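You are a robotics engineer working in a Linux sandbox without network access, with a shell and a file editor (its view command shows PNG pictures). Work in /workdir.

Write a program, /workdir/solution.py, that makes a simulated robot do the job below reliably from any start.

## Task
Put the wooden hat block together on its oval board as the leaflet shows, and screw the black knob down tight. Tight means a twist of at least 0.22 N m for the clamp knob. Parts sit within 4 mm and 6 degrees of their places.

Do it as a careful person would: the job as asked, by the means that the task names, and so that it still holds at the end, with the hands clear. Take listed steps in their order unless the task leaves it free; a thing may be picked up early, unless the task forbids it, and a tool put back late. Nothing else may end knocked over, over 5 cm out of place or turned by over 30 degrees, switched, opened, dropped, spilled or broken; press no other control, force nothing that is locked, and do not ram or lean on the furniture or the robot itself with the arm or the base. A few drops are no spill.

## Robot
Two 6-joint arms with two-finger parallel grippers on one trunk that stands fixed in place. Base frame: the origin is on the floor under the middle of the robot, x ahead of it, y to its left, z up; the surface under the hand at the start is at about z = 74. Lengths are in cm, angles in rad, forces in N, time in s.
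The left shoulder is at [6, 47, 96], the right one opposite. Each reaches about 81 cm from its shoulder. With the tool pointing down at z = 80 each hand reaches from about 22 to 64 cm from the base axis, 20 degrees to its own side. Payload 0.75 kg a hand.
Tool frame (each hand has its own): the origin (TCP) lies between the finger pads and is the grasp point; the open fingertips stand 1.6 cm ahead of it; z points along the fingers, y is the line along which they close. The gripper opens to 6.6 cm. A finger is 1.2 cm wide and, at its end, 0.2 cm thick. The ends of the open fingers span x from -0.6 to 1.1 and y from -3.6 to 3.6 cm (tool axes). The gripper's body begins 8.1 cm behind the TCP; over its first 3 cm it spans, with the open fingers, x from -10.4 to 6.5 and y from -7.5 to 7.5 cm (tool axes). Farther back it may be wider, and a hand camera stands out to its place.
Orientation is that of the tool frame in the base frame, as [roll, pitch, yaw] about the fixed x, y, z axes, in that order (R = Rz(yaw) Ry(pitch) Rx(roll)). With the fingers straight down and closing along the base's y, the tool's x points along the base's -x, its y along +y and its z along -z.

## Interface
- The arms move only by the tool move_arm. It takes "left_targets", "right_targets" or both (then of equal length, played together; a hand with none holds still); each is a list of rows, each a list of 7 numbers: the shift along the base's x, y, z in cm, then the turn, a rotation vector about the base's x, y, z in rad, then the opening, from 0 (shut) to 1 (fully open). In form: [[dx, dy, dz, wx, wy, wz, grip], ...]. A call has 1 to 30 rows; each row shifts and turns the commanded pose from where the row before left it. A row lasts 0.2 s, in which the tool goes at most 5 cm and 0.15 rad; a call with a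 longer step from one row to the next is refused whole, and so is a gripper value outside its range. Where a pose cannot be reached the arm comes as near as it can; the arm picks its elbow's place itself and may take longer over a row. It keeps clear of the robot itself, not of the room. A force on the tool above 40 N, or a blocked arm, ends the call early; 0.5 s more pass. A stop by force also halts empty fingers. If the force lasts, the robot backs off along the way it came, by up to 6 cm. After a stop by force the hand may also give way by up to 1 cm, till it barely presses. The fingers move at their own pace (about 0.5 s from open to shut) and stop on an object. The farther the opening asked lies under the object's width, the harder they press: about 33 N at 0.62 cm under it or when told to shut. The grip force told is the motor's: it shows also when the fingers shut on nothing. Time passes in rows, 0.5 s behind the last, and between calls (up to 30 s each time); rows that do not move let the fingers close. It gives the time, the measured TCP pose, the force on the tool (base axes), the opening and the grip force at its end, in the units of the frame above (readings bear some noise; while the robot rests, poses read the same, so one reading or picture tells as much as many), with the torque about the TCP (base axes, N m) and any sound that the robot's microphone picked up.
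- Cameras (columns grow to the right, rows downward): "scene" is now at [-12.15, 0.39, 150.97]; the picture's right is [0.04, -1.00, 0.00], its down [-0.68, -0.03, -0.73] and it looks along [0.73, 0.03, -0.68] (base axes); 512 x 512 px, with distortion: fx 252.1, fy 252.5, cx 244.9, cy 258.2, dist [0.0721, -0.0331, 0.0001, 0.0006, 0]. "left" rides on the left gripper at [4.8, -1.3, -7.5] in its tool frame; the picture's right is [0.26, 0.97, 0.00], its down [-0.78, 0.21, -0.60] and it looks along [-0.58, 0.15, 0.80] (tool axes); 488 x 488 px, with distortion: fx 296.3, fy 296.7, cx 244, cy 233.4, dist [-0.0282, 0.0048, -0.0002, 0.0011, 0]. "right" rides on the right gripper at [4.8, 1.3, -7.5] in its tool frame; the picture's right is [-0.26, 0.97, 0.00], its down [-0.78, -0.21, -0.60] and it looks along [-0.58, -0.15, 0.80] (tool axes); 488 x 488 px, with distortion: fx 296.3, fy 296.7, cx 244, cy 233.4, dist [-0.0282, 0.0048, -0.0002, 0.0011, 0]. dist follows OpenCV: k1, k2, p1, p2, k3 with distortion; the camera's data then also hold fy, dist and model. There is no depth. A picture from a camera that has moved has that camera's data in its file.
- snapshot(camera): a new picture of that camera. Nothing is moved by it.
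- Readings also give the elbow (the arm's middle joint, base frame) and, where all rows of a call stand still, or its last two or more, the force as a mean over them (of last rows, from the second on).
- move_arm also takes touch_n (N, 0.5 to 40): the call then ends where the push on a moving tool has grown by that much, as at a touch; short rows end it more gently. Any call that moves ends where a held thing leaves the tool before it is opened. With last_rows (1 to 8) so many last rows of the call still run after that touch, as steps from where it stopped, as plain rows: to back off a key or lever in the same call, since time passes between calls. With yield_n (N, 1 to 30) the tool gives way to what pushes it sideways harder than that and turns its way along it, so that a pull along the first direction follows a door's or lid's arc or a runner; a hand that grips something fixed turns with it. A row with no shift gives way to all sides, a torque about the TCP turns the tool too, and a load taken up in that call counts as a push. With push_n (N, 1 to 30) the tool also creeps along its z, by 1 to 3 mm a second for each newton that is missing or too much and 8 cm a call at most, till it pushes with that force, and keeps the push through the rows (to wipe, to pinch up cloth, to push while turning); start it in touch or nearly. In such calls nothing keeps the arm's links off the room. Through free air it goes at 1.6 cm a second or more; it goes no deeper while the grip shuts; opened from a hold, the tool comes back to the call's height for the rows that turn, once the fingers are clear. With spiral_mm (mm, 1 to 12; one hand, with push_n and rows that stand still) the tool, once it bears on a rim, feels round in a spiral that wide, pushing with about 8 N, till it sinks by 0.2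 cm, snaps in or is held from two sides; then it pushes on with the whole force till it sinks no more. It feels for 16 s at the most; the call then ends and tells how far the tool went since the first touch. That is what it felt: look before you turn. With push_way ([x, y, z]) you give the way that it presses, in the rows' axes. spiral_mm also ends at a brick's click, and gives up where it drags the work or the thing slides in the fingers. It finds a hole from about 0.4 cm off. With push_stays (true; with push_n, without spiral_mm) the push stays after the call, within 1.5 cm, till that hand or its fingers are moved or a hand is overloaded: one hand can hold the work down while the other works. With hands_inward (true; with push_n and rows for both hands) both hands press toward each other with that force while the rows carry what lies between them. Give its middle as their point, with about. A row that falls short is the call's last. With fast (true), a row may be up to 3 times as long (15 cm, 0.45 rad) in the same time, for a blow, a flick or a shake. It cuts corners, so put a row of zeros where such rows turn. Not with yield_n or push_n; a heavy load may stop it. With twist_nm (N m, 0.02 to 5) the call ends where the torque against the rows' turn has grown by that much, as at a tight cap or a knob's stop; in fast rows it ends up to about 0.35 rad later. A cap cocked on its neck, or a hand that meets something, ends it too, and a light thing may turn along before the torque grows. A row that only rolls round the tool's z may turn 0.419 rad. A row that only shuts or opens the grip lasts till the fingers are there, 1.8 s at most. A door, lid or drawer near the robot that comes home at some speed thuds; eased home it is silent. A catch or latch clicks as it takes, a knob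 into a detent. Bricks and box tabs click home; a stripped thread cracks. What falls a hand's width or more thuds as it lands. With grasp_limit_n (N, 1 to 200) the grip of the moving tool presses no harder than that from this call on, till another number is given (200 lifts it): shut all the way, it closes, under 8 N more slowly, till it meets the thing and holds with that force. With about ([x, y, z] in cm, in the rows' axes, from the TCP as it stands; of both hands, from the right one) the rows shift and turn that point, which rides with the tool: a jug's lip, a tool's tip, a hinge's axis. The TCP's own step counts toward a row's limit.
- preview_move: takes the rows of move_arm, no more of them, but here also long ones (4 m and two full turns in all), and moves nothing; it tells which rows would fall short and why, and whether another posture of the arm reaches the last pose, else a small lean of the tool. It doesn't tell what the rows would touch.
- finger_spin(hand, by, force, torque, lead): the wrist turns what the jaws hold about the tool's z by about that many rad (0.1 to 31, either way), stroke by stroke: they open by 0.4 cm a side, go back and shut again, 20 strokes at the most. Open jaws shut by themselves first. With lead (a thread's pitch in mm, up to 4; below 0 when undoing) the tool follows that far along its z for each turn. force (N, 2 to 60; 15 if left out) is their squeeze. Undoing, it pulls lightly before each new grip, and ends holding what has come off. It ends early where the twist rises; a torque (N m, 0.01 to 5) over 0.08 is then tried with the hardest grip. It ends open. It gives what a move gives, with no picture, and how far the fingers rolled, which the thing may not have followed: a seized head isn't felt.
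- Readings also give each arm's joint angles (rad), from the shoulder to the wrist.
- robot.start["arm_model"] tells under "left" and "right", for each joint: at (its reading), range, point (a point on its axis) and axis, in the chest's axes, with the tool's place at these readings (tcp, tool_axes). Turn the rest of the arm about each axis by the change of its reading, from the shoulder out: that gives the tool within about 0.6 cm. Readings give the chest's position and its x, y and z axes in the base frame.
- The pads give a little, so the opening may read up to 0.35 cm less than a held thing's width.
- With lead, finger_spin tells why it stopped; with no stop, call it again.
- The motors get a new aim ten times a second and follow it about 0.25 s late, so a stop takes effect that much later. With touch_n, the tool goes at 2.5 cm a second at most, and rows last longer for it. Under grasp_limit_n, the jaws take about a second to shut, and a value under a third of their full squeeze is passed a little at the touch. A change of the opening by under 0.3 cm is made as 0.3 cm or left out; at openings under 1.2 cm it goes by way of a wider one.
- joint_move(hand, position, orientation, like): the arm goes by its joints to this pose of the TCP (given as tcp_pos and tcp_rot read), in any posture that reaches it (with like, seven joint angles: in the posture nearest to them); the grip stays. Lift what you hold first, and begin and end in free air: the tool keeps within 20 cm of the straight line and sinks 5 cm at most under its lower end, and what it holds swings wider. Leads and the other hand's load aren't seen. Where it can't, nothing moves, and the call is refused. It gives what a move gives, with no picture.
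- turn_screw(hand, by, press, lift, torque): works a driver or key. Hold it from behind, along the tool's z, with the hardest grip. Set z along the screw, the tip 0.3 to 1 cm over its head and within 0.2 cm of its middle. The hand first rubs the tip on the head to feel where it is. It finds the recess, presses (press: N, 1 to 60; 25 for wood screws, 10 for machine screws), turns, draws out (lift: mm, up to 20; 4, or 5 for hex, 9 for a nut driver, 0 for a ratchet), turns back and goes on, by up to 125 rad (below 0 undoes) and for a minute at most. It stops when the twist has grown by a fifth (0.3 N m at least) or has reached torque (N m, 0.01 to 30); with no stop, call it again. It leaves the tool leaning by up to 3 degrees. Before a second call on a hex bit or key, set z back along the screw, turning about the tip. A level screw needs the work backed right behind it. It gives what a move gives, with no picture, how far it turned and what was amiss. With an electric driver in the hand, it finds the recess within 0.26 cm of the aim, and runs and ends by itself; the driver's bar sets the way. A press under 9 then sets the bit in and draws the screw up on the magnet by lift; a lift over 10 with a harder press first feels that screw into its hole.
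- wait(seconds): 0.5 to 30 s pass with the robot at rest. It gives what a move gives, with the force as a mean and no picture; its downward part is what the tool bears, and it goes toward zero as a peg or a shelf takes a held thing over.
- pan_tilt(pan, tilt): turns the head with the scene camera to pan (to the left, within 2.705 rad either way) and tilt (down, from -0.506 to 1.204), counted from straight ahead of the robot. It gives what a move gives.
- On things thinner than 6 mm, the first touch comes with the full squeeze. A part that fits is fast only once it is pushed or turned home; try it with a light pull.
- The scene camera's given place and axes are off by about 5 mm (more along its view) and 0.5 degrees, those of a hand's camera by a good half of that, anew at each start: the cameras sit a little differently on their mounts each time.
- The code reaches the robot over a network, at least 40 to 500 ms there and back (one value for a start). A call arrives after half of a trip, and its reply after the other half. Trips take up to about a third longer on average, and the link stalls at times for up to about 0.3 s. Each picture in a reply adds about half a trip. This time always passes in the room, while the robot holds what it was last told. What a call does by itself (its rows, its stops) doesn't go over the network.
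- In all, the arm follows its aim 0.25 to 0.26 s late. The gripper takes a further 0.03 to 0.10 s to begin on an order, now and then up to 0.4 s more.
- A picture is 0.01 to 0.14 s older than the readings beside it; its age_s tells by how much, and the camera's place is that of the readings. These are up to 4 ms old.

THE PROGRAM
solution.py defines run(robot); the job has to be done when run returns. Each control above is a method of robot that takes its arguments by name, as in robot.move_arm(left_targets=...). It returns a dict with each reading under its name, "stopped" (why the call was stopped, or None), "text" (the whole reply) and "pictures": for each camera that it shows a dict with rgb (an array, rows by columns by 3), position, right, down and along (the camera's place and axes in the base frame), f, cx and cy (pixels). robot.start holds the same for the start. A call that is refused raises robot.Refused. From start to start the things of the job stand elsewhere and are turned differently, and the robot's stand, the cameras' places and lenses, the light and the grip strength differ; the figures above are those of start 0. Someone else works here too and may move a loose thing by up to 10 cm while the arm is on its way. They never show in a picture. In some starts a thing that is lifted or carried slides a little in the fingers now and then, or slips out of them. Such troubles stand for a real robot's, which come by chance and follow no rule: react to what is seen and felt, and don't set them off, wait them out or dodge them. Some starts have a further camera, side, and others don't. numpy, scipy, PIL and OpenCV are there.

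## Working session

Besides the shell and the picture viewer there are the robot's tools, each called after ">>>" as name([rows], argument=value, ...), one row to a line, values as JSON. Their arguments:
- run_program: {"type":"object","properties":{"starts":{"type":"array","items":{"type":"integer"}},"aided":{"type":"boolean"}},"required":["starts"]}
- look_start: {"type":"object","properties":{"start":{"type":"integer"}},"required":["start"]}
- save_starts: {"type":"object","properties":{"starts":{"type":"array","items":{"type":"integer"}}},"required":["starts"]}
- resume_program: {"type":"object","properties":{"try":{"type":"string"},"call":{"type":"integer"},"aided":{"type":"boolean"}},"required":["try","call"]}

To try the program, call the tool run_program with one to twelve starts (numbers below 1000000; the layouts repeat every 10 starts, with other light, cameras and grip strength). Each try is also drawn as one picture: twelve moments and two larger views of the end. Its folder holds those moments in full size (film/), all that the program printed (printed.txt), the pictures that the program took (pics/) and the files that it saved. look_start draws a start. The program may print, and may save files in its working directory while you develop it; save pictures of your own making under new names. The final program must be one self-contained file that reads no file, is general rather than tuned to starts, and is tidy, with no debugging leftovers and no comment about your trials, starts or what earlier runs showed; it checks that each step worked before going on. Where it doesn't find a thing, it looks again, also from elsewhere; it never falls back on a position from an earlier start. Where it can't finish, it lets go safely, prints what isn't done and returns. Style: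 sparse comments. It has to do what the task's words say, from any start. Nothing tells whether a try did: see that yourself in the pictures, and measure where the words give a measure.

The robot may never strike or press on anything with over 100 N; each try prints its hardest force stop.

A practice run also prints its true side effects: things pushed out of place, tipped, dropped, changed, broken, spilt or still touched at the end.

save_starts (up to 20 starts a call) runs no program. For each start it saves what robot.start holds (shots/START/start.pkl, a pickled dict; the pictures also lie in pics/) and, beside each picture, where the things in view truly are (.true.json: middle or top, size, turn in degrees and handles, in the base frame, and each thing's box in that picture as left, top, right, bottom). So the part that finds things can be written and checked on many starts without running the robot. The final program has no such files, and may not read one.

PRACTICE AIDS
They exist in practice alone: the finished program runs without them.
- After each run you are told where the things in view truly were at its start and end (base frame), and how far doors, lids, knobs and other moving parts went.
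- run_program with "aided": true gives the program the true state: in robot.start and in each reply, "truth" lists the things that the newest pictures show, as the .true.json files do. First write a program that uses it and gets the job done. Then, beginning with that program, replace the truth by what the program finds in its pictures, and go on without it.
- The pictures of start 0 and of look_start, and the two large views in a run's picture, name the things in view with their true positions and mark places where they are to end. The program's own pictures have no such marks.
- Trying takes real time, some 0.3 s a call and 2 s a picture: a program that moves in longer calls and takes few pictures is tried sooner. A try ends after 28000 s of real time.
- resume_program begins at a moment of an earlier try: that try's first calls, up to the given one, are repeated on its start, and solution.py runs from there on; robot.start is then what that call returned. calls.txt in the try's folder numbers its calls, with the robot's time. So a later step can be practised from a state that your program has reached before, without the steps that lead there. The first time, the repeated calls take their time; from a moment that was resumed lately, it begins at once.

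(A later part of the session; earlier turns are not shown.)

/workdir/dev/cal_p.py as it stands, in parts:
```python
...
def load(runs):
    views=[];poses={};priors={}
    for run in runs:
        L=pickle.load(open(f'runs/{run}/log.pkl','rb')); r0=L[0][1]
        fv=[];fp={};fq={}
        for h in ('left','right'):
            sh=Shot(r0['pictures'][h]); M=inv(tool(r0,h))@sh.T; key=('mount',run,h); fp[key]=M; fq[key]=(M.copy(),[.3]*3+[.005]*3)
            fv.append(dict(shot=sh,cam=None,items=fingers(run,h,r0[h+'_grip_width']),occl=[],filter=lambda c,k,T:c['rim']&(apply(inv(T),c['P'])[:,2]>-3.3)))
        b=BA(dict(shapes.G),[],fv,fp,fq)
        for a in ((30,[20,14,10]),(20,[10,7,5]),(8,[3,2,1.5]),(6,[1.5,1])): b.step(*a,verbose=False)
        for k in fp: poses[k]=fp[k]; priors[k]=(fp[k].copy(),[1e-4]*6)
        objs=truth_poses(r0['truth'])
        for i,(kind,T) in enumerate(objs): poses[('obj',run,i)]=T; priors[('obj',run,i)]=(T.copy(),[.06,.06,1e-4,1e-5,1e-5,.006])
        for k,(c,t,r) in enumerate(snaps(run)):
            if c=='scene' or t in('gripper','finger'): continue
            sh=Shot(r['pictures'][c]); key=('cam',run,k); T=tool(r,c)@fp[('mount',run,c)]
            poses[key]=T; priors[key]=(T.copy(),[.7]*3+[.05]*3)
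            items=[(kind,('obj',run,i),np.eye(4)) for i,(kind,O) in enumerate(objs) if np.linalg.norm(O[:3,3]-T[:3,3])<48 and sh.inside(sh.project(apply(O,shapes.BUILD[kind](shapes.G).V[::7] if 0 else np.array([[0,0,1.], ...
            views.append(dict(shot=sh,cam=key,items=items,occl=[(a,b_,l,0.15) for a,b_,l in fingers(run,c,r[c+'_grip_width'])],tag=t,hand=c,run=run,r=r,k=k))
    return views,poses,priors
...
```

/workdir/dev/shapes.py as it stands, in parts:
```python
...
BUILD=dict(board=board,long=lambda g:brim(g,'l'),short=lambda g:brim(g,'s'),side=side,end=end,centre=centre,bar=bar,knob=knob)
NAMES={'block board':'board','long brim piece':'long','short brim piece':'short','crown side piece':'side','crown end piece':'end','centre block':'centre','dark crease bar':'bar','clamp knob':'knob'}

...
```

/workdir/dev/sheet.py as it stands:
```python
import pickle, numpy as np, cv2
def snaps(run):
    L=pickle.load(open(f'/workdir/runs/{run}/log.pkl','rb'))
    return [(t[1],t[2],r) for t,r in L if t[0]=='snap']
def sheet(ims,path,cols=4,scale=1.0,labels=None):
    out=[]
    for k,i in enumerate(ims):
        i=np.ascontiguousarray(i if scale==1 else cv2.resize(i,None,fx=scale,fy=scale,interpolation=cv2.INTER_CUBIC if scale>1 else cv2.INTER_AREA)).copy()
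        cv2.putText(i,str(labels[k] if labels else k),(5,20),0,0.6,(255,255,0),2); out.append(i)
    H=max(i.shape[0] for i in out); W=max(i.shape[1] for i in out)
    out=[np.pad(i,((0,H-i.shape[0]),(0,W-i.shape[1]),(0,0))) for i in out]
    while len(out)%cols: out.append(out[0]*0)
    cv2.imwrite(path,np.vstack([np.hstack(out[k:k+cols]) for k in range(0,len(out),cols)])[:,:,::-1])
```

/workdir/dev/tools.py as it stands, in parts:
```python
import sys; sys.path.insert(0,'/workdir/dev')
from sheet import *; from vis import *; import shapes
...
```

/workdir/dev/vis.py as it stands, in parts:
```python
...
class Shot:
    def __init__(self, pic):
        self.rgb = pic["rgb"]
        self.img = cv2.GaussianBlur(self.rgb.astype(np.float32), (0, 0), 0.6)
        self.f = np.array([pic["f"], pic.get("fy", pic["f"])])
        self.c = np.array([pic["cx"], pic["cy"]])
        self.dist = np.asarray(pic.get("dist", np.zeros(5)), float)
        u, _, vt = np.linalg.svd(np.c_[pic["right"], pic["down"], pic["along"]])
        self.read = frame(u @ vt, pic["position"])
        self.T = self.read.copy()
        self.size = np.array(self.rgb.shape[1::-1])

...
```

View /tmp/a.png

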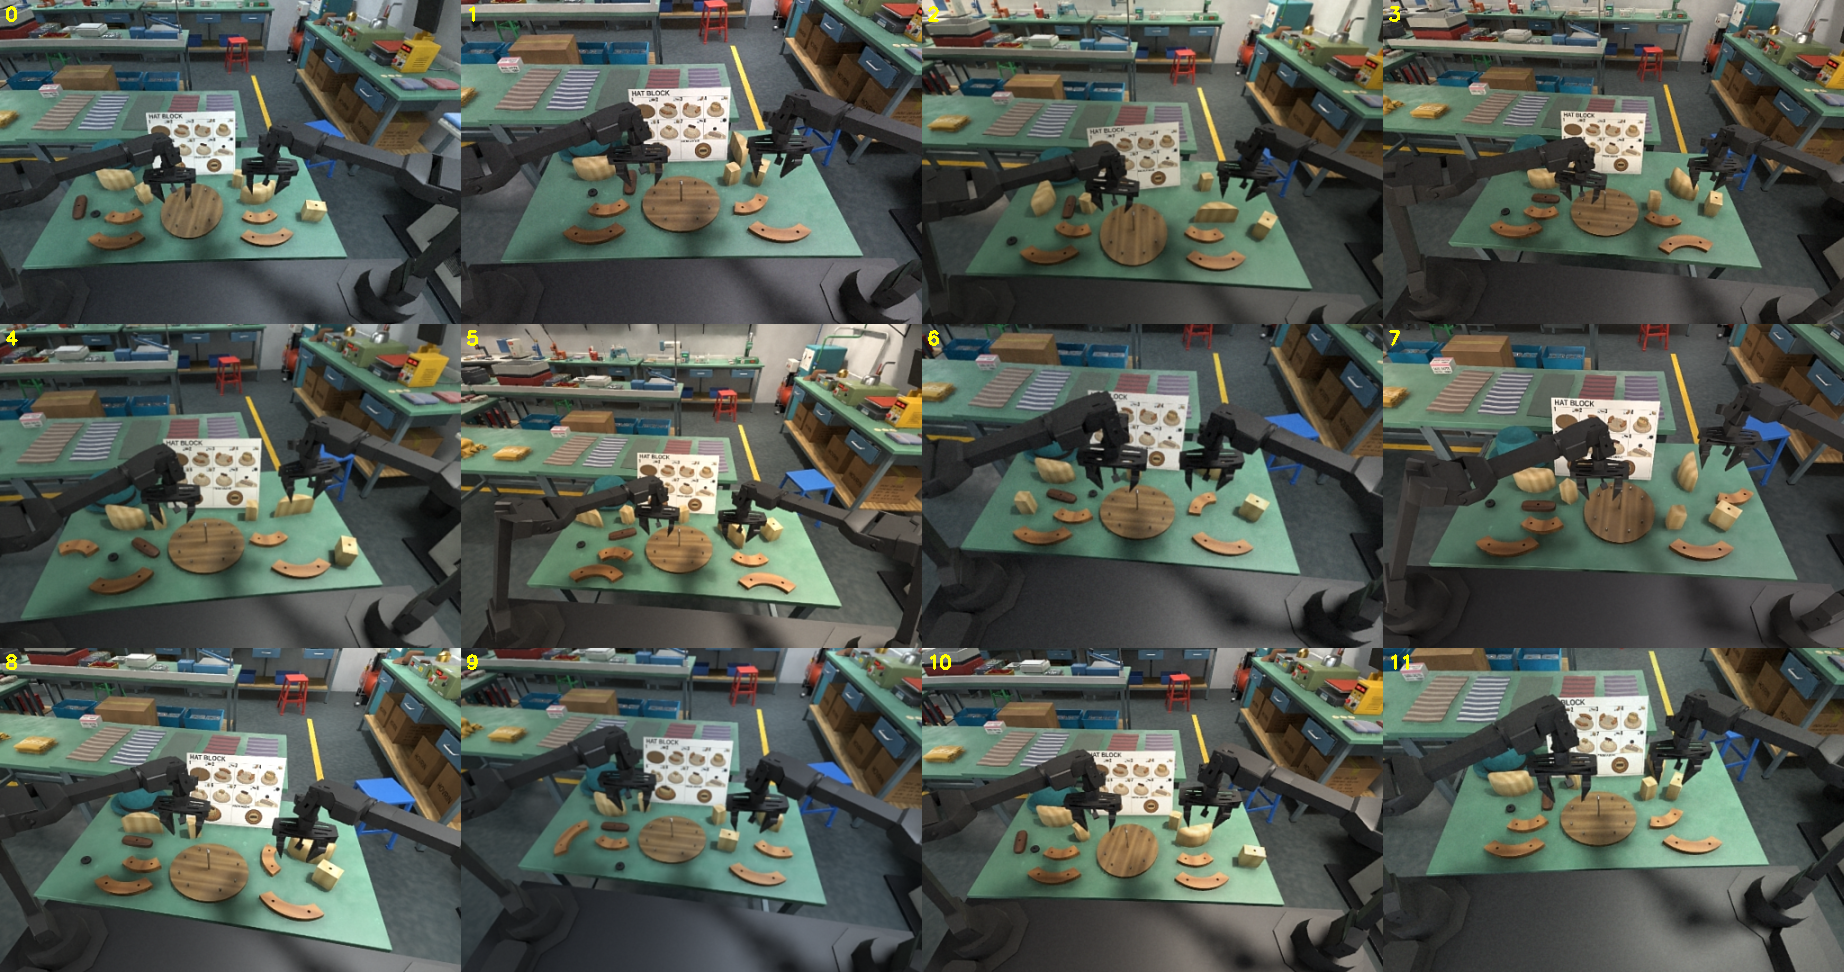

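```bash
mkdir -p /workdir/dev/src; cd /workdir/dev/src; cat > 1_base.py <<'E'
"""Puts the wooden hat block together on its oval board and screws the clamp knob tight.

Lengths are in cm, angles in rad, and poses are 4 x 4 matrices in the base frame.
"""
import copy

import cv2
import numpy as np
from scipy.spatial import ConvexHull
from scipy.spatial.transform import Rotation

TABLE = 74.0
UP = np.array([0.0, 0.0, 1.0])
HANDS = ("left", "right")


class Trouble(Exception):
    """A step did not work; the job looks again and takes it up afresh."""


# ---------------------------------------------------------------- geometry

def rot(w):
    return cv2.Rodrigues(np.asarray(w, float))[0]


def about(axis, angle):
    """Rotations about the base's x (0), y (1) or z (2), for one angle or many."""
    angle = np.asarray(angle, float)
    R = np.zeros(angle.shape + (3, 3))
    i, j = (axis + 1) % 3, (axis + 2) % 3
    R[..., axis, axis] = 1
    R[..., i, i] = R[..., j, j] = np.cos(angle)
    R[..., j, i], R[..., i, j] = np.sin(angle), -np.sin(angle)
    return R


def frame(R=np.eye(3), p=(0, 0, 0)):
    R, p = np.asarray(R, float), np.asarray(p, float)
    T = np.zeros(np.broadcast_shapes(R.shape[:-2], p.shape[:-1]) + (4, 4))
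    T[..., :3, :3], T[..., :3, 3], T[..., 3, 3] = R, p, 1
    return T


def shifted(T, d):
    return frame(T[..., :3, :3], T[..., :3, 3] + d)


def inv(T):
    return frame(T[:3, :3].T, -T[:3, :3].T @ T[:3, 3])


def apply(T, P):
    if T.ndim == 2:
        return np.asarray(P) @ T[:3, :3].T + T[:3, 3]
    return P @ T[:, :3, :3].swapaxes(1, 2) + T[:, None, :3, 3]


def nudge(T, d):
    return frame(rot(d[3:]) @ T[..., :3, :3], T[..., :3, 3] + d[:3])


def gap(A, B):
    return np.r_[A[:3, 3] - B[:3, 3], Rotation.from_matrix(A[:3, :3] @ B[:3, :3].T).as_rotvec()]


def norm(v):
    return np.linalg.norm(v, axis=-1)


def unit(v):
    return v / (norm(v)[..., None] + 1e-12)


def ramp(v, zero, one):
    return np.clip((v - zero) / (one - zero), 0, 1)


def level(xy, z):
    return np.c_[np.asarray(xy, float), np.full(len(xy), z)]


def oval(a, b, t):
    return np.c_[a * np.cos(t), b * np.sin(t)]


def circle(r, at=(0, 0), n=16):
    return oval(r, r, np.arange(n) * 2 * np.pi / n) + at


def rectangle(x, y):
    return np.array([(x, y), (-x, y), (-x, -y), (x, -y)])


def grid(lo, hi, step):
    axes = [np.linspace(a, b, int(np.ceil((b - a) / step)) + 1) for a, b in zip(lo, hi)]
    return np.stack(np.meshgrid(*axes), -1).reshape(-1, len(lo))


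def disc(at, radius, step):
    xy = grid((-radius, -radius), (radius, radius), step)
    return xy[norm(xy) <= radius] + at[:2]


# ---------------------------------------------------------------- the things of the job

PLAIN, HOLE, STEEL = range(3)


class Shape:
    """Edges to match against pictures, and convex solids that hide and obstruct."""

    def __init__(self):
        self.edges, self.solids, self.outlines = [], [], {}

    def add_edges(self, A, B, n1, n2, tag):
        crease = (np.sum(n1 * n2, 1) < 0.85) | (tag == HOLE)
        self.edges.append(np.c_[A, B, n1, n2, crease, np.full(len(A), tag)])

    def solid(self, V):
        hull = ConvexHull(V)
        planes = hull.equations[np.unique(hull.equations.round(4), axis=0, return_index=True)[1]]
        mid = (V.min(0) + V.max(0)) / 2
        self.solids.append((planes, V[hull.vertices], mid, norm(V - mid).max()))
        return hull

    def convex(self, *rings, tag=PLAIN):
        V = np.vstack(rings)
        hull = self.solid(V)
        face, corner = np.nonzero(hull.neighbors > np.arange(len(hull.neighbors))[:, None])
        A, B = (V[hull.simplices[face, (corner + k) % 3]] for k in (1, 2))
        n1, n2 = hull.equations[face, :3], hull.equations[hull.neighbors[face, corner], :3]
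        keep = np.sum(n1 * n2, 1) < 1 - 1e-7
        self.add_edges(A[keep], B[keep], n1[keep], n2[keep], tag)
        return self

    def prism(self, xy, height):
        after = np.roll(xy, -1, 0)
        side = unit(np.cross(level(after - xy, 0), UP))
        up = np.tile(UP, (len(xy), 1))
        self.add_edges(level(xy, 0), level(after, 0), side, -up, PLAIN)
        self.add_edges(level(xy, height), level(after, height), side, up, PLAIN)
        self.add_edges(level(xy, 0), level(xy, height), side, np.roll(side, 1, 0), PLAIN)
        return self

    def hole(self, at, radius, z):
        A, up = level(circle(radius, at, 24), z), np.tile(UP, (24, 1))
        self.add_edges(A, np.roll(A, -1, 0), up, up, HOLE)
        return self

    def done(self):
        E = np.vstack(self.edges)
        cuts = np.ceil(norm(E[:, 3:6] - E[:, :3]) + 1e-6).astype(int)
        step = (np.arange(cuts.sum()) - np.repeat(np.cumsum(cuts) - cuts, cuts))[:, None]
        E = np.repeat(E, cuts, 0)
        piece = (E[:, 3:6] - E[:, :3]) / np.repeat(cuts, cuts)[:, None]
        self.A, self.B = E[:, :3] + piece * step, E[:, :3] + piece * (step + 1)
        self.n1, self.n2, self.crease, self.tag = E[:, 6:9], E[:, 9:12], E[:, 12] > 0, E[:, 13].astype(int)
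        cells = np.floor(self.A / 0.9)
        self.skin = self.A[np.unique(cells, axis=0, return_index=True)[1]]
        self.height = self.A[:, 2].max()
        self.core = UP * self.A[self.tag == PLAIN, 2].max() / 2
        return self


BOARD_TOP, PIN_TOP, ROD_TOP = 1.6, 3.2, 13.5
LONG_PIN, SHORT_PIN = (5.93, 8.721), (10.684, 4.024)
BRIMS = {"long": dict(outer=(14.07, 12.645), inner=(9.411, 7.962), spans=(0.88, 0.875), middle=-np.pi / 2,
                      origin=(0, -8.8), holes=((5.92, -0.043), (-5.92, -0.043))),
         "short": dict(outer=(14.052, 12.539), inner=(9.31, 7.861), spans=(0.677, 0.673), middle=0.0,
                       origin=(10.65, 0), holes=((0.031, 4.024), (0.031, -4.024)))}


def board_shape():
    xy = oval(15.2, 13.7, np.arange(96) * np.pi / 48)
    shape = Shape().prism(xy, BOARD_TOP)
    shape.solid(np.r_[level(xy[::2], 0), level(xy[::2], BOARD_TOP)])
    for at in np.r_[rectangle(*LONG_PIN), rectangle(*SHORT_PIN)]:
        shape.convex(level(circle(0.375, at), BOARD_TOP), level(circle(0.375, at), PIN_TOP - 0.22),
                     level(circle(0.26, at), PIN_TOP), tag=STEEL)
    return shape.convex(level(circle(0.385), BOARD_TOP), level(circle(0.375), ROD_TOP - 0.08),
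                        level(circle(0.29), ROD_TOP), tag=STEEL)


def brim_shape(outer, inner, spans, middle, origin, holes):
    out, within = (oval(*axes, middle + np.linspace(-s, s, 33)) - origin for axes, s in zip((outer, inner), spans))
    shape = Shape().prism(np.r_[out, within[::-1]], 2.2)
    for i in range(0, 32, 4):
        xy = np.r_[out[i:i + 5:2], within[i:i + 5:4]]
        shape.solid(np.r_[level(xy, 0), level(xy, 2.2)])
    for at in holes:
        shape.hole(at, 0.453, 2.2)
    return shape


def side_shape():
    rings = []
    for z, inset in [(0, 0)] + [(6.594 + 2.606 * np.sin(u), 2.345 * (1 - np.cos(u)))
                                for u in np.linspace(0, np.pi / 2, 8)]:
        a, b = np.array([9.143, 7.589]) - inset - 0.0142 * z
        t = np.arcsin(2.366 / b)
        rings.append(level(oval(a, b, np.linspace(t - np.pi, -t, 25)) + (0, 5.05), z))
    return Shape().convex(*rings)


def end_shape():
    rings = [level([(-2.684, 2.396), (-2.684, -2.396)], z) for z in (0, 8.4)]
    for z, inset in [(0, 0)] + [(6.488 + 2.712 * np.sin(u), 2.096 * (1 - np.cos(u)))
                                for u in np.linspace(0, 0.7825, 4)]:
        a, b = np.array([9.21, 7.691]) - inset - 0.0243 * z
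        t = np.arcsin(2.396 / b)
        rings.append(level(oval(a, b, np.linspace(-t, t, 7)) - (6.5, 0), z))
    return Shape().convex(*rings)


def centre_shape():
    return Shape().convex(level(rectangle(3.39, 2.0), 0), level(rectangle(3.79, 2.4), 1.4),
                          level(rectangle(3.8, 2.4), 8.4)).hole((0, 0), 0.477, 8.4)


def bar_shape():
    xy = oval(1, 1, (np.arange(40) + 0.5) * np.pi / 20)
    xy = np.sign(xy) * np.sqrt(np.abs(xy))
    rings = [level(xy * (6.63 - inset, 2.358 - inset), z) for z, inset in ((0, 0.05), (1.33, 0), (1.81, 0.13))]
    return Shape().convex(*rings, level(xy * (3.0, 1.06), 2.0)).hole((0, 0), 0.478, 2.0)


def knob_shape():
    shape = Shape().convex(level(circle(1.81, n=24), 0.76), level(circle(1.81, n=24), 1.87),
                           level(circle(1.69, n=24), 2.0)).hole((0, 0), 0.426, 2.0)
    return shape.convex(level(circle(0.8), 0), level(circle(0.8), 0.76), tag=STEEL)


def leaflet_shape():
    return Shape().convex(level(rectangle(21, 9.65), 0), level(rectangle(21, 0.1), 26.5))


def hat_shape():
    shape = Shape().convex(level(circle(13.5, n=24), 0), level(circle(13.5, n=24), 1.5))
    return shape.convex(level(circle(9.0, n=24), 1.5), level(circle(8.0, n=24), 9.0), level(circle(6.0, n=24), 11.0))


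def finger_ring(sign, z, x0, x1, thickness):
    return [(x, sign * y, z) for x in (x0, x1) for y in ((1.6 - z) * 0.097, thickness)]


FINGER = ((1.6, -0.12, 0.88, 0.16), (-3.5, -1.94, 1.9, 2.38), (-4.6, -2.4, 3.0, 2.8), (-5.8, -2.7, 3.2, 3.0),
          (-8.1, -2.2, 2.4, 3.0))
PINCH = np.array([0.38, 0.0, 1.5])


def finger_shape(sign):
    shape = Shape().convex(*(finger_ring(sign, *ring) for ring in FINGER[:2]))
    shape.solid(np.vstack([finger_ring(sign, *ring) for ring in FINGER[1:]]))
    return shape


SHAPES = {kind: shape.done() for kind, shape in dict(
    board=board_shape(), long=brim_shape(**BRIMS["long"]), short=brim_shape(**BRIMS["short"]), side=side_shape(),
    end=end_shape(), centre=centre_shape(), bar=bar_shape(), knob=knob_shape(), leaflet=leaflet_shape(),
    hat=hat_shape(), finger=finger_shape(1), thumb=finger_shape(-1)).items()}

# The leaflet's order, with each kind's place on the board; a pair's second place is half a turn on.
SEATS = dict(long=(0, -8.678, BOARD_TOP), short=(10.653, 0, BOARD_TOP), side=(0, -5.15, BOARD_TOP),
             end=(6.53, 0, BOARD_TOP), centre=(0, 0, BOARD_TOP), bar=(0, 0, 10.0), knob=(0, 0, 12.0))
PAIRS = ("long", "short", "side", "end")
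PARTS = [f"{kind} {i}" for kind in SEATS for i in range(1, 3 if kind in PAIRS else 2)]
TITLES = dict(long="long brim piece", short="short brim piece", side="crown side piece", end="crown end piece",
              centre="centre block", bar="crease bar", knob="clamp knob")


def kind_of(name):
    return name.split()[0]


def seats_of(kind):
    return [frame(about(2, turn)) @ frame(p=SEATS[kind]) for turn in (0, np.pi)]


# ---------------------------------------------------------------- the arm's kinematics

SHOULDERS = {"left": np.array([6.0, 47.0, 96.0]), "right": np.array([6.0, -47.0, 96.0])}
UPPER_ARM, FOREARM, WRIST = np.array([5.955, 0.0, 30.0]), 30.0, 19.975
CRANK = np.arctan2(UPPER_ARM[0], UPPER_ARM[2])
DOWN = about(1, np.pi)


def forward(hand, q):
    """The tool's pose at these joint angles, and its motion per joint."""
    point, R, axes, points = SHOULDERS[hand], np.eye(3), [], []
    links = (UP * 0, UPPER_ARM, UP * FOREARM, UP * 0, UP * 0, UP * WRIST)
    for angle, axis, link in zip(q, (2, 1, 1, 2, 1, 2), links):
        axes.append(R[:, axis])
        points.append(point)
        R = R @ about(axis, angle)
        point = point + R @ link
    return frame(R, point), np.c_[np.cross(axes, point - np.array(points)), axes].T


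def backward(hand, T):
    """Joint angles for one tool pose or many; out of reach the elbow comes out straight."""
    w = T[..., :3, 3] - T[..., :3, 2] * WRIST - SHOULDERS[hand]
    upper = norm(UPPER_ARM)
    bend = np.arccos(np.clip((np.sum(w * w, -1) - upper ** 2 - FOREARM ** 2) / (2 * upper * FOREARM), -1, 1))
    pan = np.arctan2(w[..., 1], w[..., 0])
    pitch = np.arctan2(norm(w[..., :2]), w[..., 2]) - np.arctan2(FOREARM * np.sin(bend), upper + FOREARM * np.cos(bend))
    M = (about(2, pan) @ about(1, pitch + bend)).swapaxes(-1, -2) @ T[..., :3, :3]
    return np.stack([pan, pitch - CRANK, bend + CRANK, np.arctan2(M[..., 1, 2], M[..., 0, 2]),
                     np.arccos(np.clip(M[..., 2, 2], -1, 1)), np.arctan2(M[..., 2, 1], -M[..., 2, 0])], -1)


def strain(q, spare=1.0):
    """How awkward a posture is; infinite near a joint's end, a straight elbow or a straight wrist."""
    _, pitch, elbow, twist, wrist, roll = np.moveaxis(q, -1, 0)
    bend = elbow - CRANK
    fit = ((bend > 0.16 + 0.18 * spare) & (bend < 2.65) & (pitch < 1.2 - 0.07 * spare) & (pitch > -1.3)
           & (np.abs(twist) < 2.2 - 0.4 * spare) & (wrist > 0.2 + 0.15 * spare) & (wrist < 2.17 - 0.1 * spare)
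           & (np.abs(roll) < 3.03 - 0.15 * spare))
    cost = ramp(bend, 0.7, 0.3) ** 2 + ramp(wrist, 0.7, 0.3) ** 2 + 0.3 * ramp(np.abs(roll), 2.3, 2.9)
    return np.where(fit, cost + 0.2 * twist ** 2, np.inf)
E
cat > 2_vision.py <<'E'


# ---------------------------------------------------------------- what is believed about the room

RESTING = np.array([1, 1, 0.004, 0.0005, 0.0005, 0.15])
SLACK = np.array([0.06] * 3 + [0.003] * 3)


class Belief:
    """Kalman filter over the arms' offsets, the cameras' mounts and every thing's pose on its carrier."""

    def __init__(self):
        self.slot, self.local, self.carrier, self.joints, self.offsets = {}, {}, {}, {}, {}
        self.P = np.zeros((0, 0))

    def reset(self, name, sigma):
        if name not in self.slot:
            self.slot[name] = len(self.P) + np.arange(len(sigma))
            self.P = np.pad(self.P, (0, len(sigma)))
        i = self.slot[name]
        self.P[i] = self.P[:, i] = 0
        self.P[i, i] = np.square(sigma)

    def add_arm(self, hand, q):
        """Offsets of the six joints and of the shoulder, and a slack that changes with each move."""
        self.joints[hand], self.offsets[hand] = q, np.zeros(15)
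        self.reset(hand, np.r_[0.02, 0.015, 0.015, 0.05, 0.045, 0.05, 1.2, 1.2, 1.2, SLACK])
        self.measure(self.track(hand)[1][:3], np.zeros(3), [0.5] * 3)

    def moved(self, hand, q, loaded):
        keep = np.exp(-norm(q - self.joints[hand]) / 0.4)
        self.joints[hand] = q
        i = self.slot[hand][9:]
        self.offsets[hand][9:] *= keep
        self.P[i] *= keep
        self.P[:, i] *= keep
        self.P[i, i] += (1 - keep ** 2) * (SLACK * (2 if loaded else 1)) ** 2

    def put(self, name, pose, sigma, carrier=None):
        self.local[name], self.carrier[name] = inv(self.pose(carrier)) @ pose, carrier
        self.reset(name, sigma)

    def loosen(self, name, sigma):
        self.P[self.slot[name], self.slot[name]] += np.square(sigma)

    def forget(self, name):
        self.local.pop(name, None)
        self.carrier.pop(name, None)

    def track(self, name):
        """A pose in the base frame, and its motion per element of the state."""
        J = np.zeros((6, len(self.P)))
        if name is None:
            return np.eye(4), J
        i = self.slot[name]
        if name in HANDS:
            offsets = self.offsets[name]
            T, by_joint = forward(name, self.joints[name] + offsets[:6])
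            J[:, i] = np.c_[by_joint, np.eye(6)[:, :3], np.eye(6)]
            return shifted(nudge(T, offsets[9:]), offsets[6:9]), J
        base, J = self.track(self.carrier[name])
        T = base @ self.local[name]
        J[:3] += np.cross(J[3:].T, T[:3, 3] - base[:3, 3]).T
        J[:3, i[:3]] = J[3:, i[3:]] = base[:3, :3]
        return T, J

    def pose(self, name):
        return self.track(name)[0]

    def solve(self, hand, T):
        """The joint readings at which the tool truly has this pose."""
        offsets = self.offsets[hand]
        return backward(hand, nudge(shifted(T, -offsets[6:9]), -offsets[9:])) - offsets[:6]

    def shift(self, x):
        for hand, offsets in self.offsets.items():
            offsets += x[self.slot[hand]]
        for name, T in self.local.items():
            self.local[name] = nudge(T, x[self.slot[name]])

    def measure(self, J, miss, sigma):
        gain = np.linalg.solve(J @ self.P @ J.T + np.diag(np.square(sigma)), J @ self.P).T
        self.shift(gain @ miss)
        self.P = self.P - gain @ J @ self.P

    def sighted(self, name, camera, pose):
        """Takes a rough sighting from a camera into account."""
        (T, J), (C, by_camera) = self.track(name), self.track(camera)
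        J = J - by_camera
        J[:3] -= np.cross(by_camera[3:].T, T[:3, 3] - C[:3, 3]).T
        self.measure(J, gap(pose, T), [0.5, 0.5, 0.7, 0.1, 0.1, 0.1])


# ---------------------------------------------------------------- pictures

class Shot:
    """A picture with its lens, balanced in colour by the green of the table."""

    def __init__(self, picture, camera, gains):
        self.camera = camera + " camera"
        self.f = np.array([picture["f"], picture.get("fy", picture["f"])])
        self.middle = np.array([picture["cx"], picture["cy"]])
        self.dist = np.asarray(picture.get("dist", np.zeros(5)), float)
        u, _, vt = np.linalg.svd(np.c_[picture["right"], picture["down"], picture["along"]])
        self.given = frame(u @ vt, picture["position"])
        image = cv2.GaussianBlur(np.asarray(picture["rgb"], np.float32), (0, 0), 0.6)
        self.size = np.array(image.shape[1::-1])
        r, g, b = np.log(image + 8).transpose(2, 0, 1)
        table = (g - r > 0.18) & (g - b > 0.06) & (g - b < 0.35) & (g > 4.2)
        if camera not in gains and table.sum() > 8000:
            gains[camera] = np.array([89, 125, 104]) / np.median(image[table], axis=0)
        self.image = image * np.float32(gains.get(camera, 1))
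        self.others = []

    def pixels(self, P):
        z = np.maximum(P[..., 2], 0.05)
        x, y = np.clip(P[..., 0] / z, -1.6, 1.6), np.clip(P[..., 1] / z, -1.6, 1.6)
        k1, k2, p1, p2, k3 = self.dist
        r = np.minimum(x * x + y * y, 2.4)
        g = 1 + r * (k1 + r * (k2 + r * k3))
        u = x * g + 2 * p1 * x * y + p2 * (r + 2 * x * x)
        v = y * g + 2 * p2 * x * y + p1 * (r + 2 * y * y)
        return np.stack([u, v], -1) * self.f + self.middle

    def inside(self, uv, margin):
        return np.all((uv > margin) & (uv < self.size - 1 - margin), axis=-1)

    def silhouette(self, shape, T):
        mask = np.zeros(self.image.shape[:2], np.uint8)
        for _, V, _, _ in shape.solids:
            V = apply(T, V)
            if V[:, 2].max() > 1:
                cv2.fillConvexPoly(mask, cv2.convexHull(self.pixels(V).round().astype(np.int32)), 1)
        return mask


def sample(image, uv, outside=None):
    flat = np.float32(uv).reshape(-1, uv.shape[-2], 2)
    border = dict(borderMode=cv2.BORDER_REPLICATE) if outside is None else dict(borderValue=(outside,) * 4)
    return cv2.remap(image, flat, None, cv2.INTER_LINEAR, **border).reshape(uv.shape[:-1] + image.shape[2:])


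def likeness(colours, kind):
    """How well colours suit a kind of thing, from 0 to 1."""
    r, g, b = np.moveaxis(np.log(colours + 8), -1, 0)
    green = g - (r + b) / 2
    if kind == "table":
        return ramp(g - r, 0.05, 0.15) * ramp(g - b, 0.0, 0.06)
    if kind == "hat":
        return ramp(b - r, 0.3, 0.5)
    if kind == "leaflet":
        return ramp(r, 4.7, 5.0) * ramp(green, 0.14, 0.08) * ramp(r - b, 0.35, 0.2)
    if kind == "knob":
        return ramp(green, 0.14, 0.07) * ramp(np.abs(r - b), 0.28, 0.16) * ramp(g, 4.95, 4.55)
    if kind == "bar":
        return ramp(green, 0.12, 0.05) * ramp(r - b, -0.02, 0.08) * ramp(g, 4.9, 4.5)
    return ramp(r - b, 0.1, 0.22) * ramp(r - g, -0.15, -0.07)


def hidden(eye, P, shape, grow):
    """Which points a shape hides from an eye, all given in the shape's frame."""
    rays = P - eye
    out = np.zeros(len(P), bool)
    for planes, _, mid, radius in shape.solids:
        t = np.clip(rays @ (mid - eye) / np.sum(rays * rays, 1), 0, 1)
        near = np.nonzero(~out & (norm(eye + rays * t[:, None] - mid) < radius + grow + 0.1))[0]
        if len(near):
            rate = rays[near] @ planes[:, :3].T
            t = (grow - planes[:, :3] @ eye - planes[:, 3]) / np.where(np.abs(rate) < 1e-9, 1e-9, rate)
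            out[near] = np.where(rate <= -1e-9, t, 0).max(1).clip(0) < np.where(rate > -1e-9, t, 1).min(1).clip(max=1)
    return out


def outline(shape, eye, spacing):
    """Points along a shape's visible edges: place, direction, way outward, whether on the rim, and tag."""
    view = eye - shape.A
    front1, front2 = np.sum(view * shape.n1, 1) > 0, np.sum(view * shape.n2, 1) > 0
    k = np.nonzero((front1 != front2) | (shape.crease & front1))[0]
    A, B = shape.A[k], shape.B[k]
    length = norm(np.cross(unit(A - eye), unit(B - eye))) * np.where(shape.tag[k] == PLAIN, 1, 1.5)
    total = np.r_[0, np.cumsum(length)]
    at = np.arange(spacing / 2, total[-1], spacing)
    i = np.searchsorted(total, at) - 1
    P, tangent, k = A[i] + (B - A)[i] * ((at - total[i]) / length[i])[:, None], unit(B - A)[i], k[i]
    out = unit(np.cross(tangent, P - eye))
    out *= np.where(np.sum(out * (shape.n1[k] + shape.n2[k]), 1) < 0, -1, 1)[:, None]
    seen = ~hidden(eye, P, shape, -0.04)
    return P[seen], tangent[seen], out[seen], (front1 != front2)[k][seen], shape.tag[k][seen]


def contour(shot, shape, T, others):
    """The edges that a picture should show of a shape at the pose T in the camera's frame."""
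    eye = inv(T)[:3, 3]
    P, tangent, out, rim, tag = outline(shape, eye, min(4.0 / shot.f[0], 0.6 / norm(eye)))
    P, tangent, out = apply(T, P), tangent @ T[:3, :3].T, out @ T[:3, :3].T
    uv = shot.pixels(P)
    keep = shot.inside(uv, 4) & (P[:, 2] > 1.5)
    for other, pose, grow in others:
        back = inv(pose)
        keep[keep] = ~hidden(back[:3, 3], apply(back, P[keep]), other, grow)
    P, uv, tangent, out = P[keep], uv[keep], tangent[keep], out[keep]
    motion = np.stack([shot.pixels(P + 1e-3 * e) - uv for e in np.eye(3)], -1) * 1e3
    normal = unit(np.einsum("nij,nj->ni", motion, tangent))[:, ::-1] * (1, -1)
    normal *= np.where(np.einsum("ni,nij,nj->n", normal, motion, out) < 0, -1, 1)[:, None]
    return dict(P=P, uv=uv, normal=normal, slope=np.einsum("ni,nij->nj", normal, motion), rim=rim[keep], tag=tag[keep])


def edges_near(shot, c, kind, reach):
    """Per contour point the offsets of the likeliest picture edges along its normal, and their merit."""
    d = np.arange(-reach - 4, reach + 5, dtype=np.float32)
    line = c["uv"][:, None] + d[None, :, None] * c["normal"][:, None]
    along = c["normal"][:, ::-1] * (1, -1) * np.where(c["tag"] == PLAIN, 1.2, 0.6)[:, None]
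    profile = sum(sample(shot.image, line + s * along[:, None]) for s in range(-2, 3)) / 5
    step = profile[:, 2:] - profile[:, :-2]
    base = cv2.blur(profile, (7, 1))[:, 1:-1] + 6
    light = np.sum(step * unit(base), 2)
    power = np.sqrt(light ** 2 + 9 * np.maximum(np.sum(step * step, 2) - light ** 2, 0))
    mid, before, after = power[:, 3:-3], power[:, 2:-4], power[:, 4:-2]
    sharp = np.maximum(mid - 0.7 * np.minimum(power[:, :-6], power[:, 6:]), 0) / (norm(base[:, 3:-3]) + 60)
    merit = ((mid > before) & (mid >= after)) * sharp ** 2 / (sharp ** 2 + 0.06 ** 2)
    if kind not in ("knob", "leaflet"):
        inner = np.log(profile[:, 2:-6] + 8)
        merit *= np.where(c["tag"][:, None] == PLAIN, 0.05 + 0.95 * ramp(inner[..., 0] - inner[..., 1], -0.2, -0.08), 1)
    offsets = d[4:-4] + np.clip(0.5 * (before - after) / np.minimum(before - 2 * mid + after, -1e-6), -0.5, 0.5)
    best = np.argsort(-merit, axis=1)[:, :5]
    return np.take_along_axis(offsets, best, 1), np.take_along_axis(merit, best, 1)


def match(offsets, merit, at, sigma):
    """Soft choice among the edges near the expected offset: aim and trust per point."""
    w = merit * np.exp(-0.5 * ((offsets - at[:, None]) / sigma[:, None]) ** 2)
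    return (w * w * offsets).sum(1) / ((w * w).sum(1) + 1e-12), w.sum(1) / (w.sum(1) + 0.25)


def bodies(belief):
    return [name for name in belief.local if kind_of(name) in SHAPES]


def fit(belief, shot, names, widest=10.0):
    """Fits the things' edges to a picture. Gives the new belief and, per thing, (share of edges found, count)."""
    belief = copy.deepcopy(belief)
    n = len(belief.P)
    P = np.pad(belief.P, (0, 6 * len(names)))
    P[n:, n:] = np.diag(np.tile([0.012] * 3 + [0.001] * 3, len(names)) ** 2)
    prior, total = np.linalg.inv(P), np.zeros(len(P))
    for scales in ((1, 0.7, 0.5, 0.35), (0.3, 0.2, 0.12), (0.06, 0, 0)):
        C, by_camera = belief.track(shot.camera)
        poses = {name: inv(C) @ belief.pose(name) for name in bodies(belief)}
        rows, found, owners, contours = [], [], [], {}
        for i, name in enumerate(names):
            own = slice(n + 6 * i, n + 6 * i + 6)
            T, by_body = belief.track(name)
            others = [(SHAPES[kind_of(other)], pose, 0.12 if other in names else 0.25)
                      for other, pose in poses.items() if other != name and kind_of(other) != "board"]
            if name != "board" and "board" in poses:
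                others.append((SHAPES["board"], poses["board"], -0.03))
            c = contour(shot, SHAPES[kind_of(name)], inv(C) @ nudge(T, total[own]), others)
            if kind_of(name) in ("finger", "thumb"):
                c = {key: v[c["rim"] & (apply(inv(poses[name]), c["P"])[:, 2] > -3.3)] for key, v in c.items()}
            if len(c["uv"]) < 6:
                continue
            S, W = c["slope"] @ C[:3, :3].T, apply(C, c["P"])
            J = np.zeros((len(S), len(P)))
            J[:, own] = np.c_[S, np.cross(W - T[:3, 3], S)]
            J[:, :n] = J[:, own] @ by_body - np.c_[S, np.cross(W - C[:3, 3], S)] @ by_camera
            spread = np.minimum(np.sqrt(np.sum(J @ P * J, 1)), widest)
            found.append(np.c_[(*edges_near(shot, c, kind_of(name), int(5 + 2.5 * scales[0] * spread.max())), spread)])
            rows.append(J)
            owners += [name] * len(J)
            contours[name] = c
        if not rows:
            return belief, {}
        J, found, x = np.vstack(rows), np.vstack(found), np.zeros(len(P))
        for scale in scales:
            sigma = np.hypot(1.0, scale * found[:, 10])
            aim, trust = match(found[:, :5], found[:, 5:10], J @ x, sigma)
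            weighted = J.T * (0.4 * trust / sigma ** 2)
            information = weighted @ J + prior
            x = np.linalg.solve(information, weighted @ aim - prior @ total)
        belief.shift(x)
        total += x
    belief.P = np.linalg.inv(information)[:n, :n]
    belief.P = (belief.P + belief.P.T) / 2
    trust = match(found[:, :5], found[:, 5:10], J @ x, np.full(len(J), 0.8))[1]
    shares = {}
    for name, c in contours.items():
        c["trust"] = trust[np.array(owners) == name]
        weight = np.where(c["tag"] == STEEL, 0.3, np.where(c["rim"] | (c["tag"] == HOLE), 1, 0.4))
        shares[name] = (np.average(ramp(c["trust"], 0.2, 0.6), weights=weight), weight.sum())
    shot.contours = contours
    return belief, shares


def probes(shape, eye):
    """Points just inside, just outside and well inside a shape's rim, for an eye near this one."""
    key = (*np.round(unit(eye - shape.core) / 0.14), np.round(np.log(norm(eye - shape.core)) / 0.3))
    if key not in shape.outlines:
        P, _, out, rim, tag = outline(shape, eye, 0.25 / norm(eye))
        k = np.nonzero(rim & (tag == PLAIN))[0]
        k = k[np.linspace(0, len(k) - 1, 48).astype(int)]
        shape.outlines[key] = np.stack([P[k] + d * out[k] for d in (-0.55, 0.55, -1.3)])
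    return shape.outlines[key]


def colour_map(belief, shot, kind, skip, distance):
    """Likeness to a kind with the log colours; negative where other known things stand in the way."""
    image = cv2.GaussianBlur(shot.image, (0, 0), max(0.4, 0.12 * shot.f[0] / distance))
    like = cv2.GaussianBlur(likeness(image, kind), (0, 0), max(0.4, 0.25 * shot.f[0] / distance))
    back = inv(belief.pose(shot.camera))
    for name in bodies(belief):
        if name != skip and name not in ("board", "leaflet", "hat"):
            like[shot.silhouette(SHAPES[kind_of(name)], back @ belief.pose(name)) > 0] = -1
    return np.dstack([like, np.log(image + 8)]).astype(np.float32)


def resemblance(colours, uv):
    """How well probes (..., 3, 48, 2) find a thing's colour inside its rim and another outside."""
    inner, outer, deep = np.moveaxis(sample(colours, uv, -1), -3, 0)
    contrast = np.maximum(1 - outer[..., 0], 0.7 * ramp(norm(inner[..., 1:] - outer[..., 1:]), 0.1, 0.5))
    score = inner[..., 0] * (0.25 + 0.75 * np.where(outer[..., 0] < 0, 0.7, contrast)) * (0.5 + 0.5 * deep[..., 0].clip(0))
    return np.where(inner[..., 0] < 0, 0.4, score).mean(-1)


TURNS = dict(board=(np.pi, 16), long=(2 * np.pi, 48), short=(2 * np.pi, 40), side=(2 * np.pi, 40), end=(2 * np.pi, 20),
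             centre=(np.pi, 12), bar=(np.pi, 18), knob=(np.pi, 1), leaflet=(np.pi, 60), hat=(np.pi, 1))


def search(belief, shot, name, spots, rests, count):
    """The likeliest poses of a thing over these spots, as (score, pose), best first."""
    kind = kind_of(name)
    shape, C = SHAPES[kind], belief.pose(shot.camera)
    back, distance = inv(C), norm(np.r_[spots.mean(0), TABLE] - C[:3, 3])
    colours = colour_map(belief, shot, kind, name, distance)
    scores, poses = [], []
    for rest in rests:
        span, steps = TURNS[kind] if rest[2, 2] > 0.9 else (2 * np.pi, 24)
        turned = frame(about(2, np.arange(steps) * span / steps)) @ rest
        like = sample(colours, shot.pixels(apply(back, level(spots, apply(rest, shape.core)[2])))[:, None], -1)[:, 0, 0]
        likely = spots[(like > 0.4) | (kind == "leaflet") | ((like < 0) & (distance < 50))]
        tiles = np.unique(np.floor(likely / min(12, 0.2 * distance)), axis=0, return_inverse=True)[1]
        for tile in np.unique(tiles):
            here = likely[tiles.ravel() == tile]
            centred = shifted(turned, np.r_[here.mean(0), 0])
            P = np.array([apply(back @ T, probes(shape, apply(inv(T), C[:3, 3]))) for T in centred])
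            uv = shot.pixels(P)
            motion = np.float32([shot.pixels(P + back[:3, k]) - shot.pixels(P - back[:3, k]) for k in (0, 1)]) / 2
            for part in np.array_split(here, len(here) // 100 + 1):
                score = resemblance(colours, np.float32(uv) + np.tensordot(np.float32(part - here.mean(0)), motion, 1))
                for i, k in zip(*np.nonzero(score > max(0.4, score.max() - 0.2))):
                    scores.append(score[i, k])
                    poses.append(shifted(turned[k], np.r_[part[i], 0]))
    scores, poses, best = np.array(scores), np.array(poses), []
    while len(scores) and len(best) < count:
        best.append((scores.max(), poses[scores.argmax()]))
        apart = (norm(poses[:, :3, 3] - best[-1][1][:3, 3]) > 2.2) | (norm(poses[:, :3, 0] - best[-1][1][:3, 0]) > 0.6)
        scores, poses = scores[apart], poses[apart]
    return best


def looks_right(belief, shot, name):
    """The colour score of a thing at its believed pose."""
    shape, T = SHAPES[kind_of(name)], inv(belief.pose(shot.camera)) @ belief.pose(name)
    uv = shot.pixels(apply(T, probes(shape, inv(T)[:3, 3])))
    return resemblance(colour_map(belief, shot, kind_of(name), name, norm(T[:3, 3])), uv)
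E
cat > ../build.py <<'E'
import sys,glob
src=''.join(open(f).read() for f in sorted(glob.glob('/workdir/dev/src/[0-9]_*.py')))
open('/workdir/dev/core.py','w').write(src)
mode=sys.argv[1] if len(sys.argv)>1 else None
if mode=='final': open('/workdir/solution.py','w').write(src)
elif mode: open('/workdir/solution.py','w').write(src+'\n\n'+open('/workdir/dev/src/dbg.py').read()+''.join('\n\n'+open(f).read() for f in sys.argv[2:]))
E
cat > ../dtools.py <<'E'
import sys; sys.path.insert(0,'/workdir/dev')
import pickle,time,glob,json
from core import *
from sheet import sheet, snaps
np.set_printoptions(precision=3,suppress=True,linewidth=200)
NAMES={'block board':'board','long brim piece':'long','short brim piece':'short','crown side piece':'side','crown end piece':'end','centre block':'centre','dark crease bar':'bar','clamp knob':'knob','leaflet':'leaflet'}
def truth_poses(things): return [(NAMES[t['name']],frame(about(2,np.radians(t['yaw'])),[t['centre'][0],t['centre'][1],t['foot_top_z'][0]])) for t in things if t['name'] in NAMES]
def overlay(belief,shot,names=None,scale=2,gamma=.8,crop=None):
    im=cv2.resize((255*(shot.image.clip(0,255)/255.)**gamma).astype(np.uint8),None,fx=scale,fy=scale,interpolation=cv2.INTER_CUBIC)
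    back=inv(belief.pose(shot.camera)); poses={n:back@belief.pose(n) for n in bodies(belief)}
    for n in names or poses:
        c=contour(shot,SHAPES[kind_of(n)],poses[n],[(SHAPES[kind_of(o)],p,-.03) for o,p in poses.items() if o!=n])
        for p in c['uv']:
            q=((p+.5)*scale-.5)*16; cv2.circle(im,(int(q[0]),int(q[1])),int(5*scale+3),(0,255,255),-1,cv2.LINE_AA,4)
    if crop: im=im[int(crop[1]*scale):int(crop[3]*scale),int(crop[0]*scale):int(crop[2]*scale)]
    return im
E
cd /workdir; python dev/build.py; cat > /tmp/t.py <<'E'
import sys; sys.path.insert(0,'/workdir/dev')
from dtools import *
S=snaps('007_start8'); r=S[1][2]
shot=Shot(r['pictures']['scene'],'scene',{})
print(r['pictures']['scene']['position'],r['pictures']['scene']['right'])
b=Belief(); b.put('head',shot.given,[1e-3]*3+[1e-4]*3); b.put('scene camera',shot.given,[.4,.4,.7,.007,.007,.007],'head')
TP=truth_poses(r['truth'])
for name in ['board','leaflet','hat']+PARTS:
    if name.endswith('2'): continue
    t=time.time(); k=kind_of(name)
    big=k in('board','leaflet','hat')
    spots=grid((24,-70),(92,80),1.5 if big else 0.8)
    res=search(b,shot,name,spots,[frame(p=UP*TABLE)],6)
    print(name,'%.1fs'%(time.time()-t),[(T[:2,3].round(1).tolist(),round(np.degrees(np.arctan2(T[1,0],T[0,0])))) for kk,T in TP if kk==k])
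    for s,T in res[:5]:
        c=copy.deepcopy(b); c.put(name,T,RESTING); c,sh=fit(c,shot,[name]); T2=c.pose(name)
        print('    %.2f'%s,T[:2,3].round(1),round(np.degrees(np.arctan2(T[1,0],T[0,0]))),'->',T2[:2,3].round(1),round(np.degrees(np.arctan2(T2[1,0],T2[0,0]))),np.round(sh.get(name,0),2),'%.2f'%looks_right(c,shot,name))
    if res: b.put(name,res[0][1],RESTING)
ims=[overlay(b,shot,None,3,1,(20,130,400,330))]+[cv2.resize(np.dstack([likeness(shot.image,k) for k in ks])[130:330,20:400]*255,None,fx=3,fy=3).astype(np.uint8) for ks in (('bar','long','knob'),('leaflet','table','hat'))]
sheet(ims,'/tmp/a.png',1)
E
python /tmp/t.py
```

```text
[-12.93  -0.   149.73] [-0. -1.  0.]
board 0.3s [([42.3, 15.1], -91)]
    0.85 [43.2 15.5] 90 -> [43.2 15.4] 89 [  0.97 211.5 ] 0.92
leaflet 1.2s []
    0.59 [80.2 11. ] 93 -> [81.3 10.9] 91 [  0.86 281.6 ] 0.68
    0.58 [84.6 11. ] 93 -> [83.6 10.9] 92 [  0.84 282.2 ] 0.66
    0.43 [92.  -2.5] 177 -> [92.2 -2.8] 177 [  0.49 263.6 ] 0.47
    0.41 [87.6 12.5] 120 -> [87.4 12.1] 121 [  0.57 291.4 ] 0.44
hat 0.0s []
    0.51 [81.7 59. ] 0 -> [81.2 58.9] 0 [  0.07 231.4 ] 0.53
long 1 0.9s [([30.6, 44.7], -86), ([31.3, -15.1], -100)]
    0.89 [31.2 44.9] -83 -> [31.1 45. ] -86 [  0.98 106.  ] 0.94
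    0.87 [ 32.  -14.9] -98 -> [ 31.9 -14.9] -100 [  0.99 113.  ] 0.90
    0.71 [31.2 47.3] -98 -> [31.1 47.5] -101 [  0.73 102.2 ] 0.67
    0.64 [66.4 48.9] 60 -> [66.2 49. ] 65 [ 0.6 98.2] 0.62
    0.64 [ 32.8 -11.8] -112 -> [ 32.7 -11.7] -116 [  0.71 113.  ] 0.66
short 1 0.7s [([40.9, 41.7], -177), ([51.4, -8.0], 99)]
    0.89 [41.6 41.7] 180 -> [41.5 41.9] -177 [ 0.96 83.8 ] 0.92
    0.86 [52.  -7.8] 99 -> [51.8 -7.8] 100 [ 0.93 84.6 ] 0.85
    0.79 [ 31.2 -17.3] 180 -> [ 30.9 -16.9] -179 [ 0.8 89.2] 0.79
    0.77 [ 32.  -11.8] 153 -> [ 31.8 -12. ] 157 [ 0.82 88.6 ] 0.79
    0.77 [ 31.2 -14.9] 171 -> [ 31.1 -14.9] 171 [ 0.75 88.6 ] 0.75
side 1 0.6s [([61.6, 48.1], 96), ([55.4, -23.1], -98)]
    0.79 [62.4 48.9] 99 -> [62.4 48.6] 96 [ 0.95 90.4 ] 0.88
    0.75 [ 56.  -22.9] -99 -> [ 56.1 -23. ] -98 [ 0.94 81.  ] 0.84
    0.63 [ 56.8 -23.7] 54 -> [ 56.8 -23.4] 56 [ 0.6 93. ] 0.65
    0.62 [62.4 46.5] 81 -> [62.2 47.3] 95 [ 0.94 93.6 ] 0.88
    0.60 [33.6 22.6] -126 -> [34.  22.8] -124 [ 0.45 57.  ] 0.47
end 1 0.3s [([61.9, 25.4], -63), ([75.8, -22.8], -170)]
    0.85 [62.4 25.7] -54 -> [62.2 25.7] -64 [ 0.99 64.  ] 0.83
    0.82 [62.4 25.7] -144 -> [62.2 25.8] -154 [ 0.97 59.6 ] 0.82
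    0.82 [61.6 25.7] 126 -> [61.7 26. ] 116 [ 0.91 58.6 ] 0.84
    0.82 [62.4 25.7] 0 -> [62.3 25.6] 15 [ 0.93 56.6 ] 0.78
    0.80 [62.4 25.7] 36 -> [62.2 25.9] 26 [ 1.  56.6] 0.81
centre 1 0.2s [([44.7, -27.7], 56)]
    0.84 [ 44.8 -26.9] 60 -> [ 44.8 -27.1] 57 [ 1.  74.2] 0.81
    0.65 [48.  -7.8] 30 -> [48.2 -7.7] 27 [ 0.61 72.2 ] 0.63
    0.62 [ 56.  -26.1] 90 -> [ 55.9 -26.4] 105 [ 0.61 73.6 ] 0.56
    0.61 [ 56.8 -18.9] 60 -> [ 56.7 -18.7] 59 [ 0.51 74.2 ] 0.56
    0.57 [ 56.  -22.9] 90 -> [ 55.6 -22.9] 92 [ 0.5 74.2] 0.50
bar 1 0.1s [([52.6, 48.4], -92)]
    0.51 [52.8 48.1] 80 -> [53.  48.5] 87 [ 0.86 67.8 ] 0.51
    0.47 [55.2 48.9] 60 -> [55.2 48.7] 60 [ 0.55 59.  ] 0.39
    0.45 [52.8 50.5] 90 -> [53.1 49.7] 88 [ 0.85 68.4 ] 0.52
knob 1 0.0s [([39.5, 63.9], -178)]
    0.65 [88.  76.8] 0 -> [87.8 76.4] 0 [ 0.43 30.  ] 0.35
    0.63 [92.  77.6] 0 -> [92.2 77.3] 0 [ 0.76 30.3 ] 0.49
    0.63 [ 76.8 -65.2] 0 -> [ 77.3 -65. ] 1 [ 0.41 30.5 ] 0.40
    0.62 [ 25.6 -69.2] 0 -> [ 25.7 -69. ] 0 [ 0.43 33.  ] 0.60
    0.62 [76.8 76.8] 0 -> [77.2 76.3] 0 [ 0.41 31.6 ] 0.37
```

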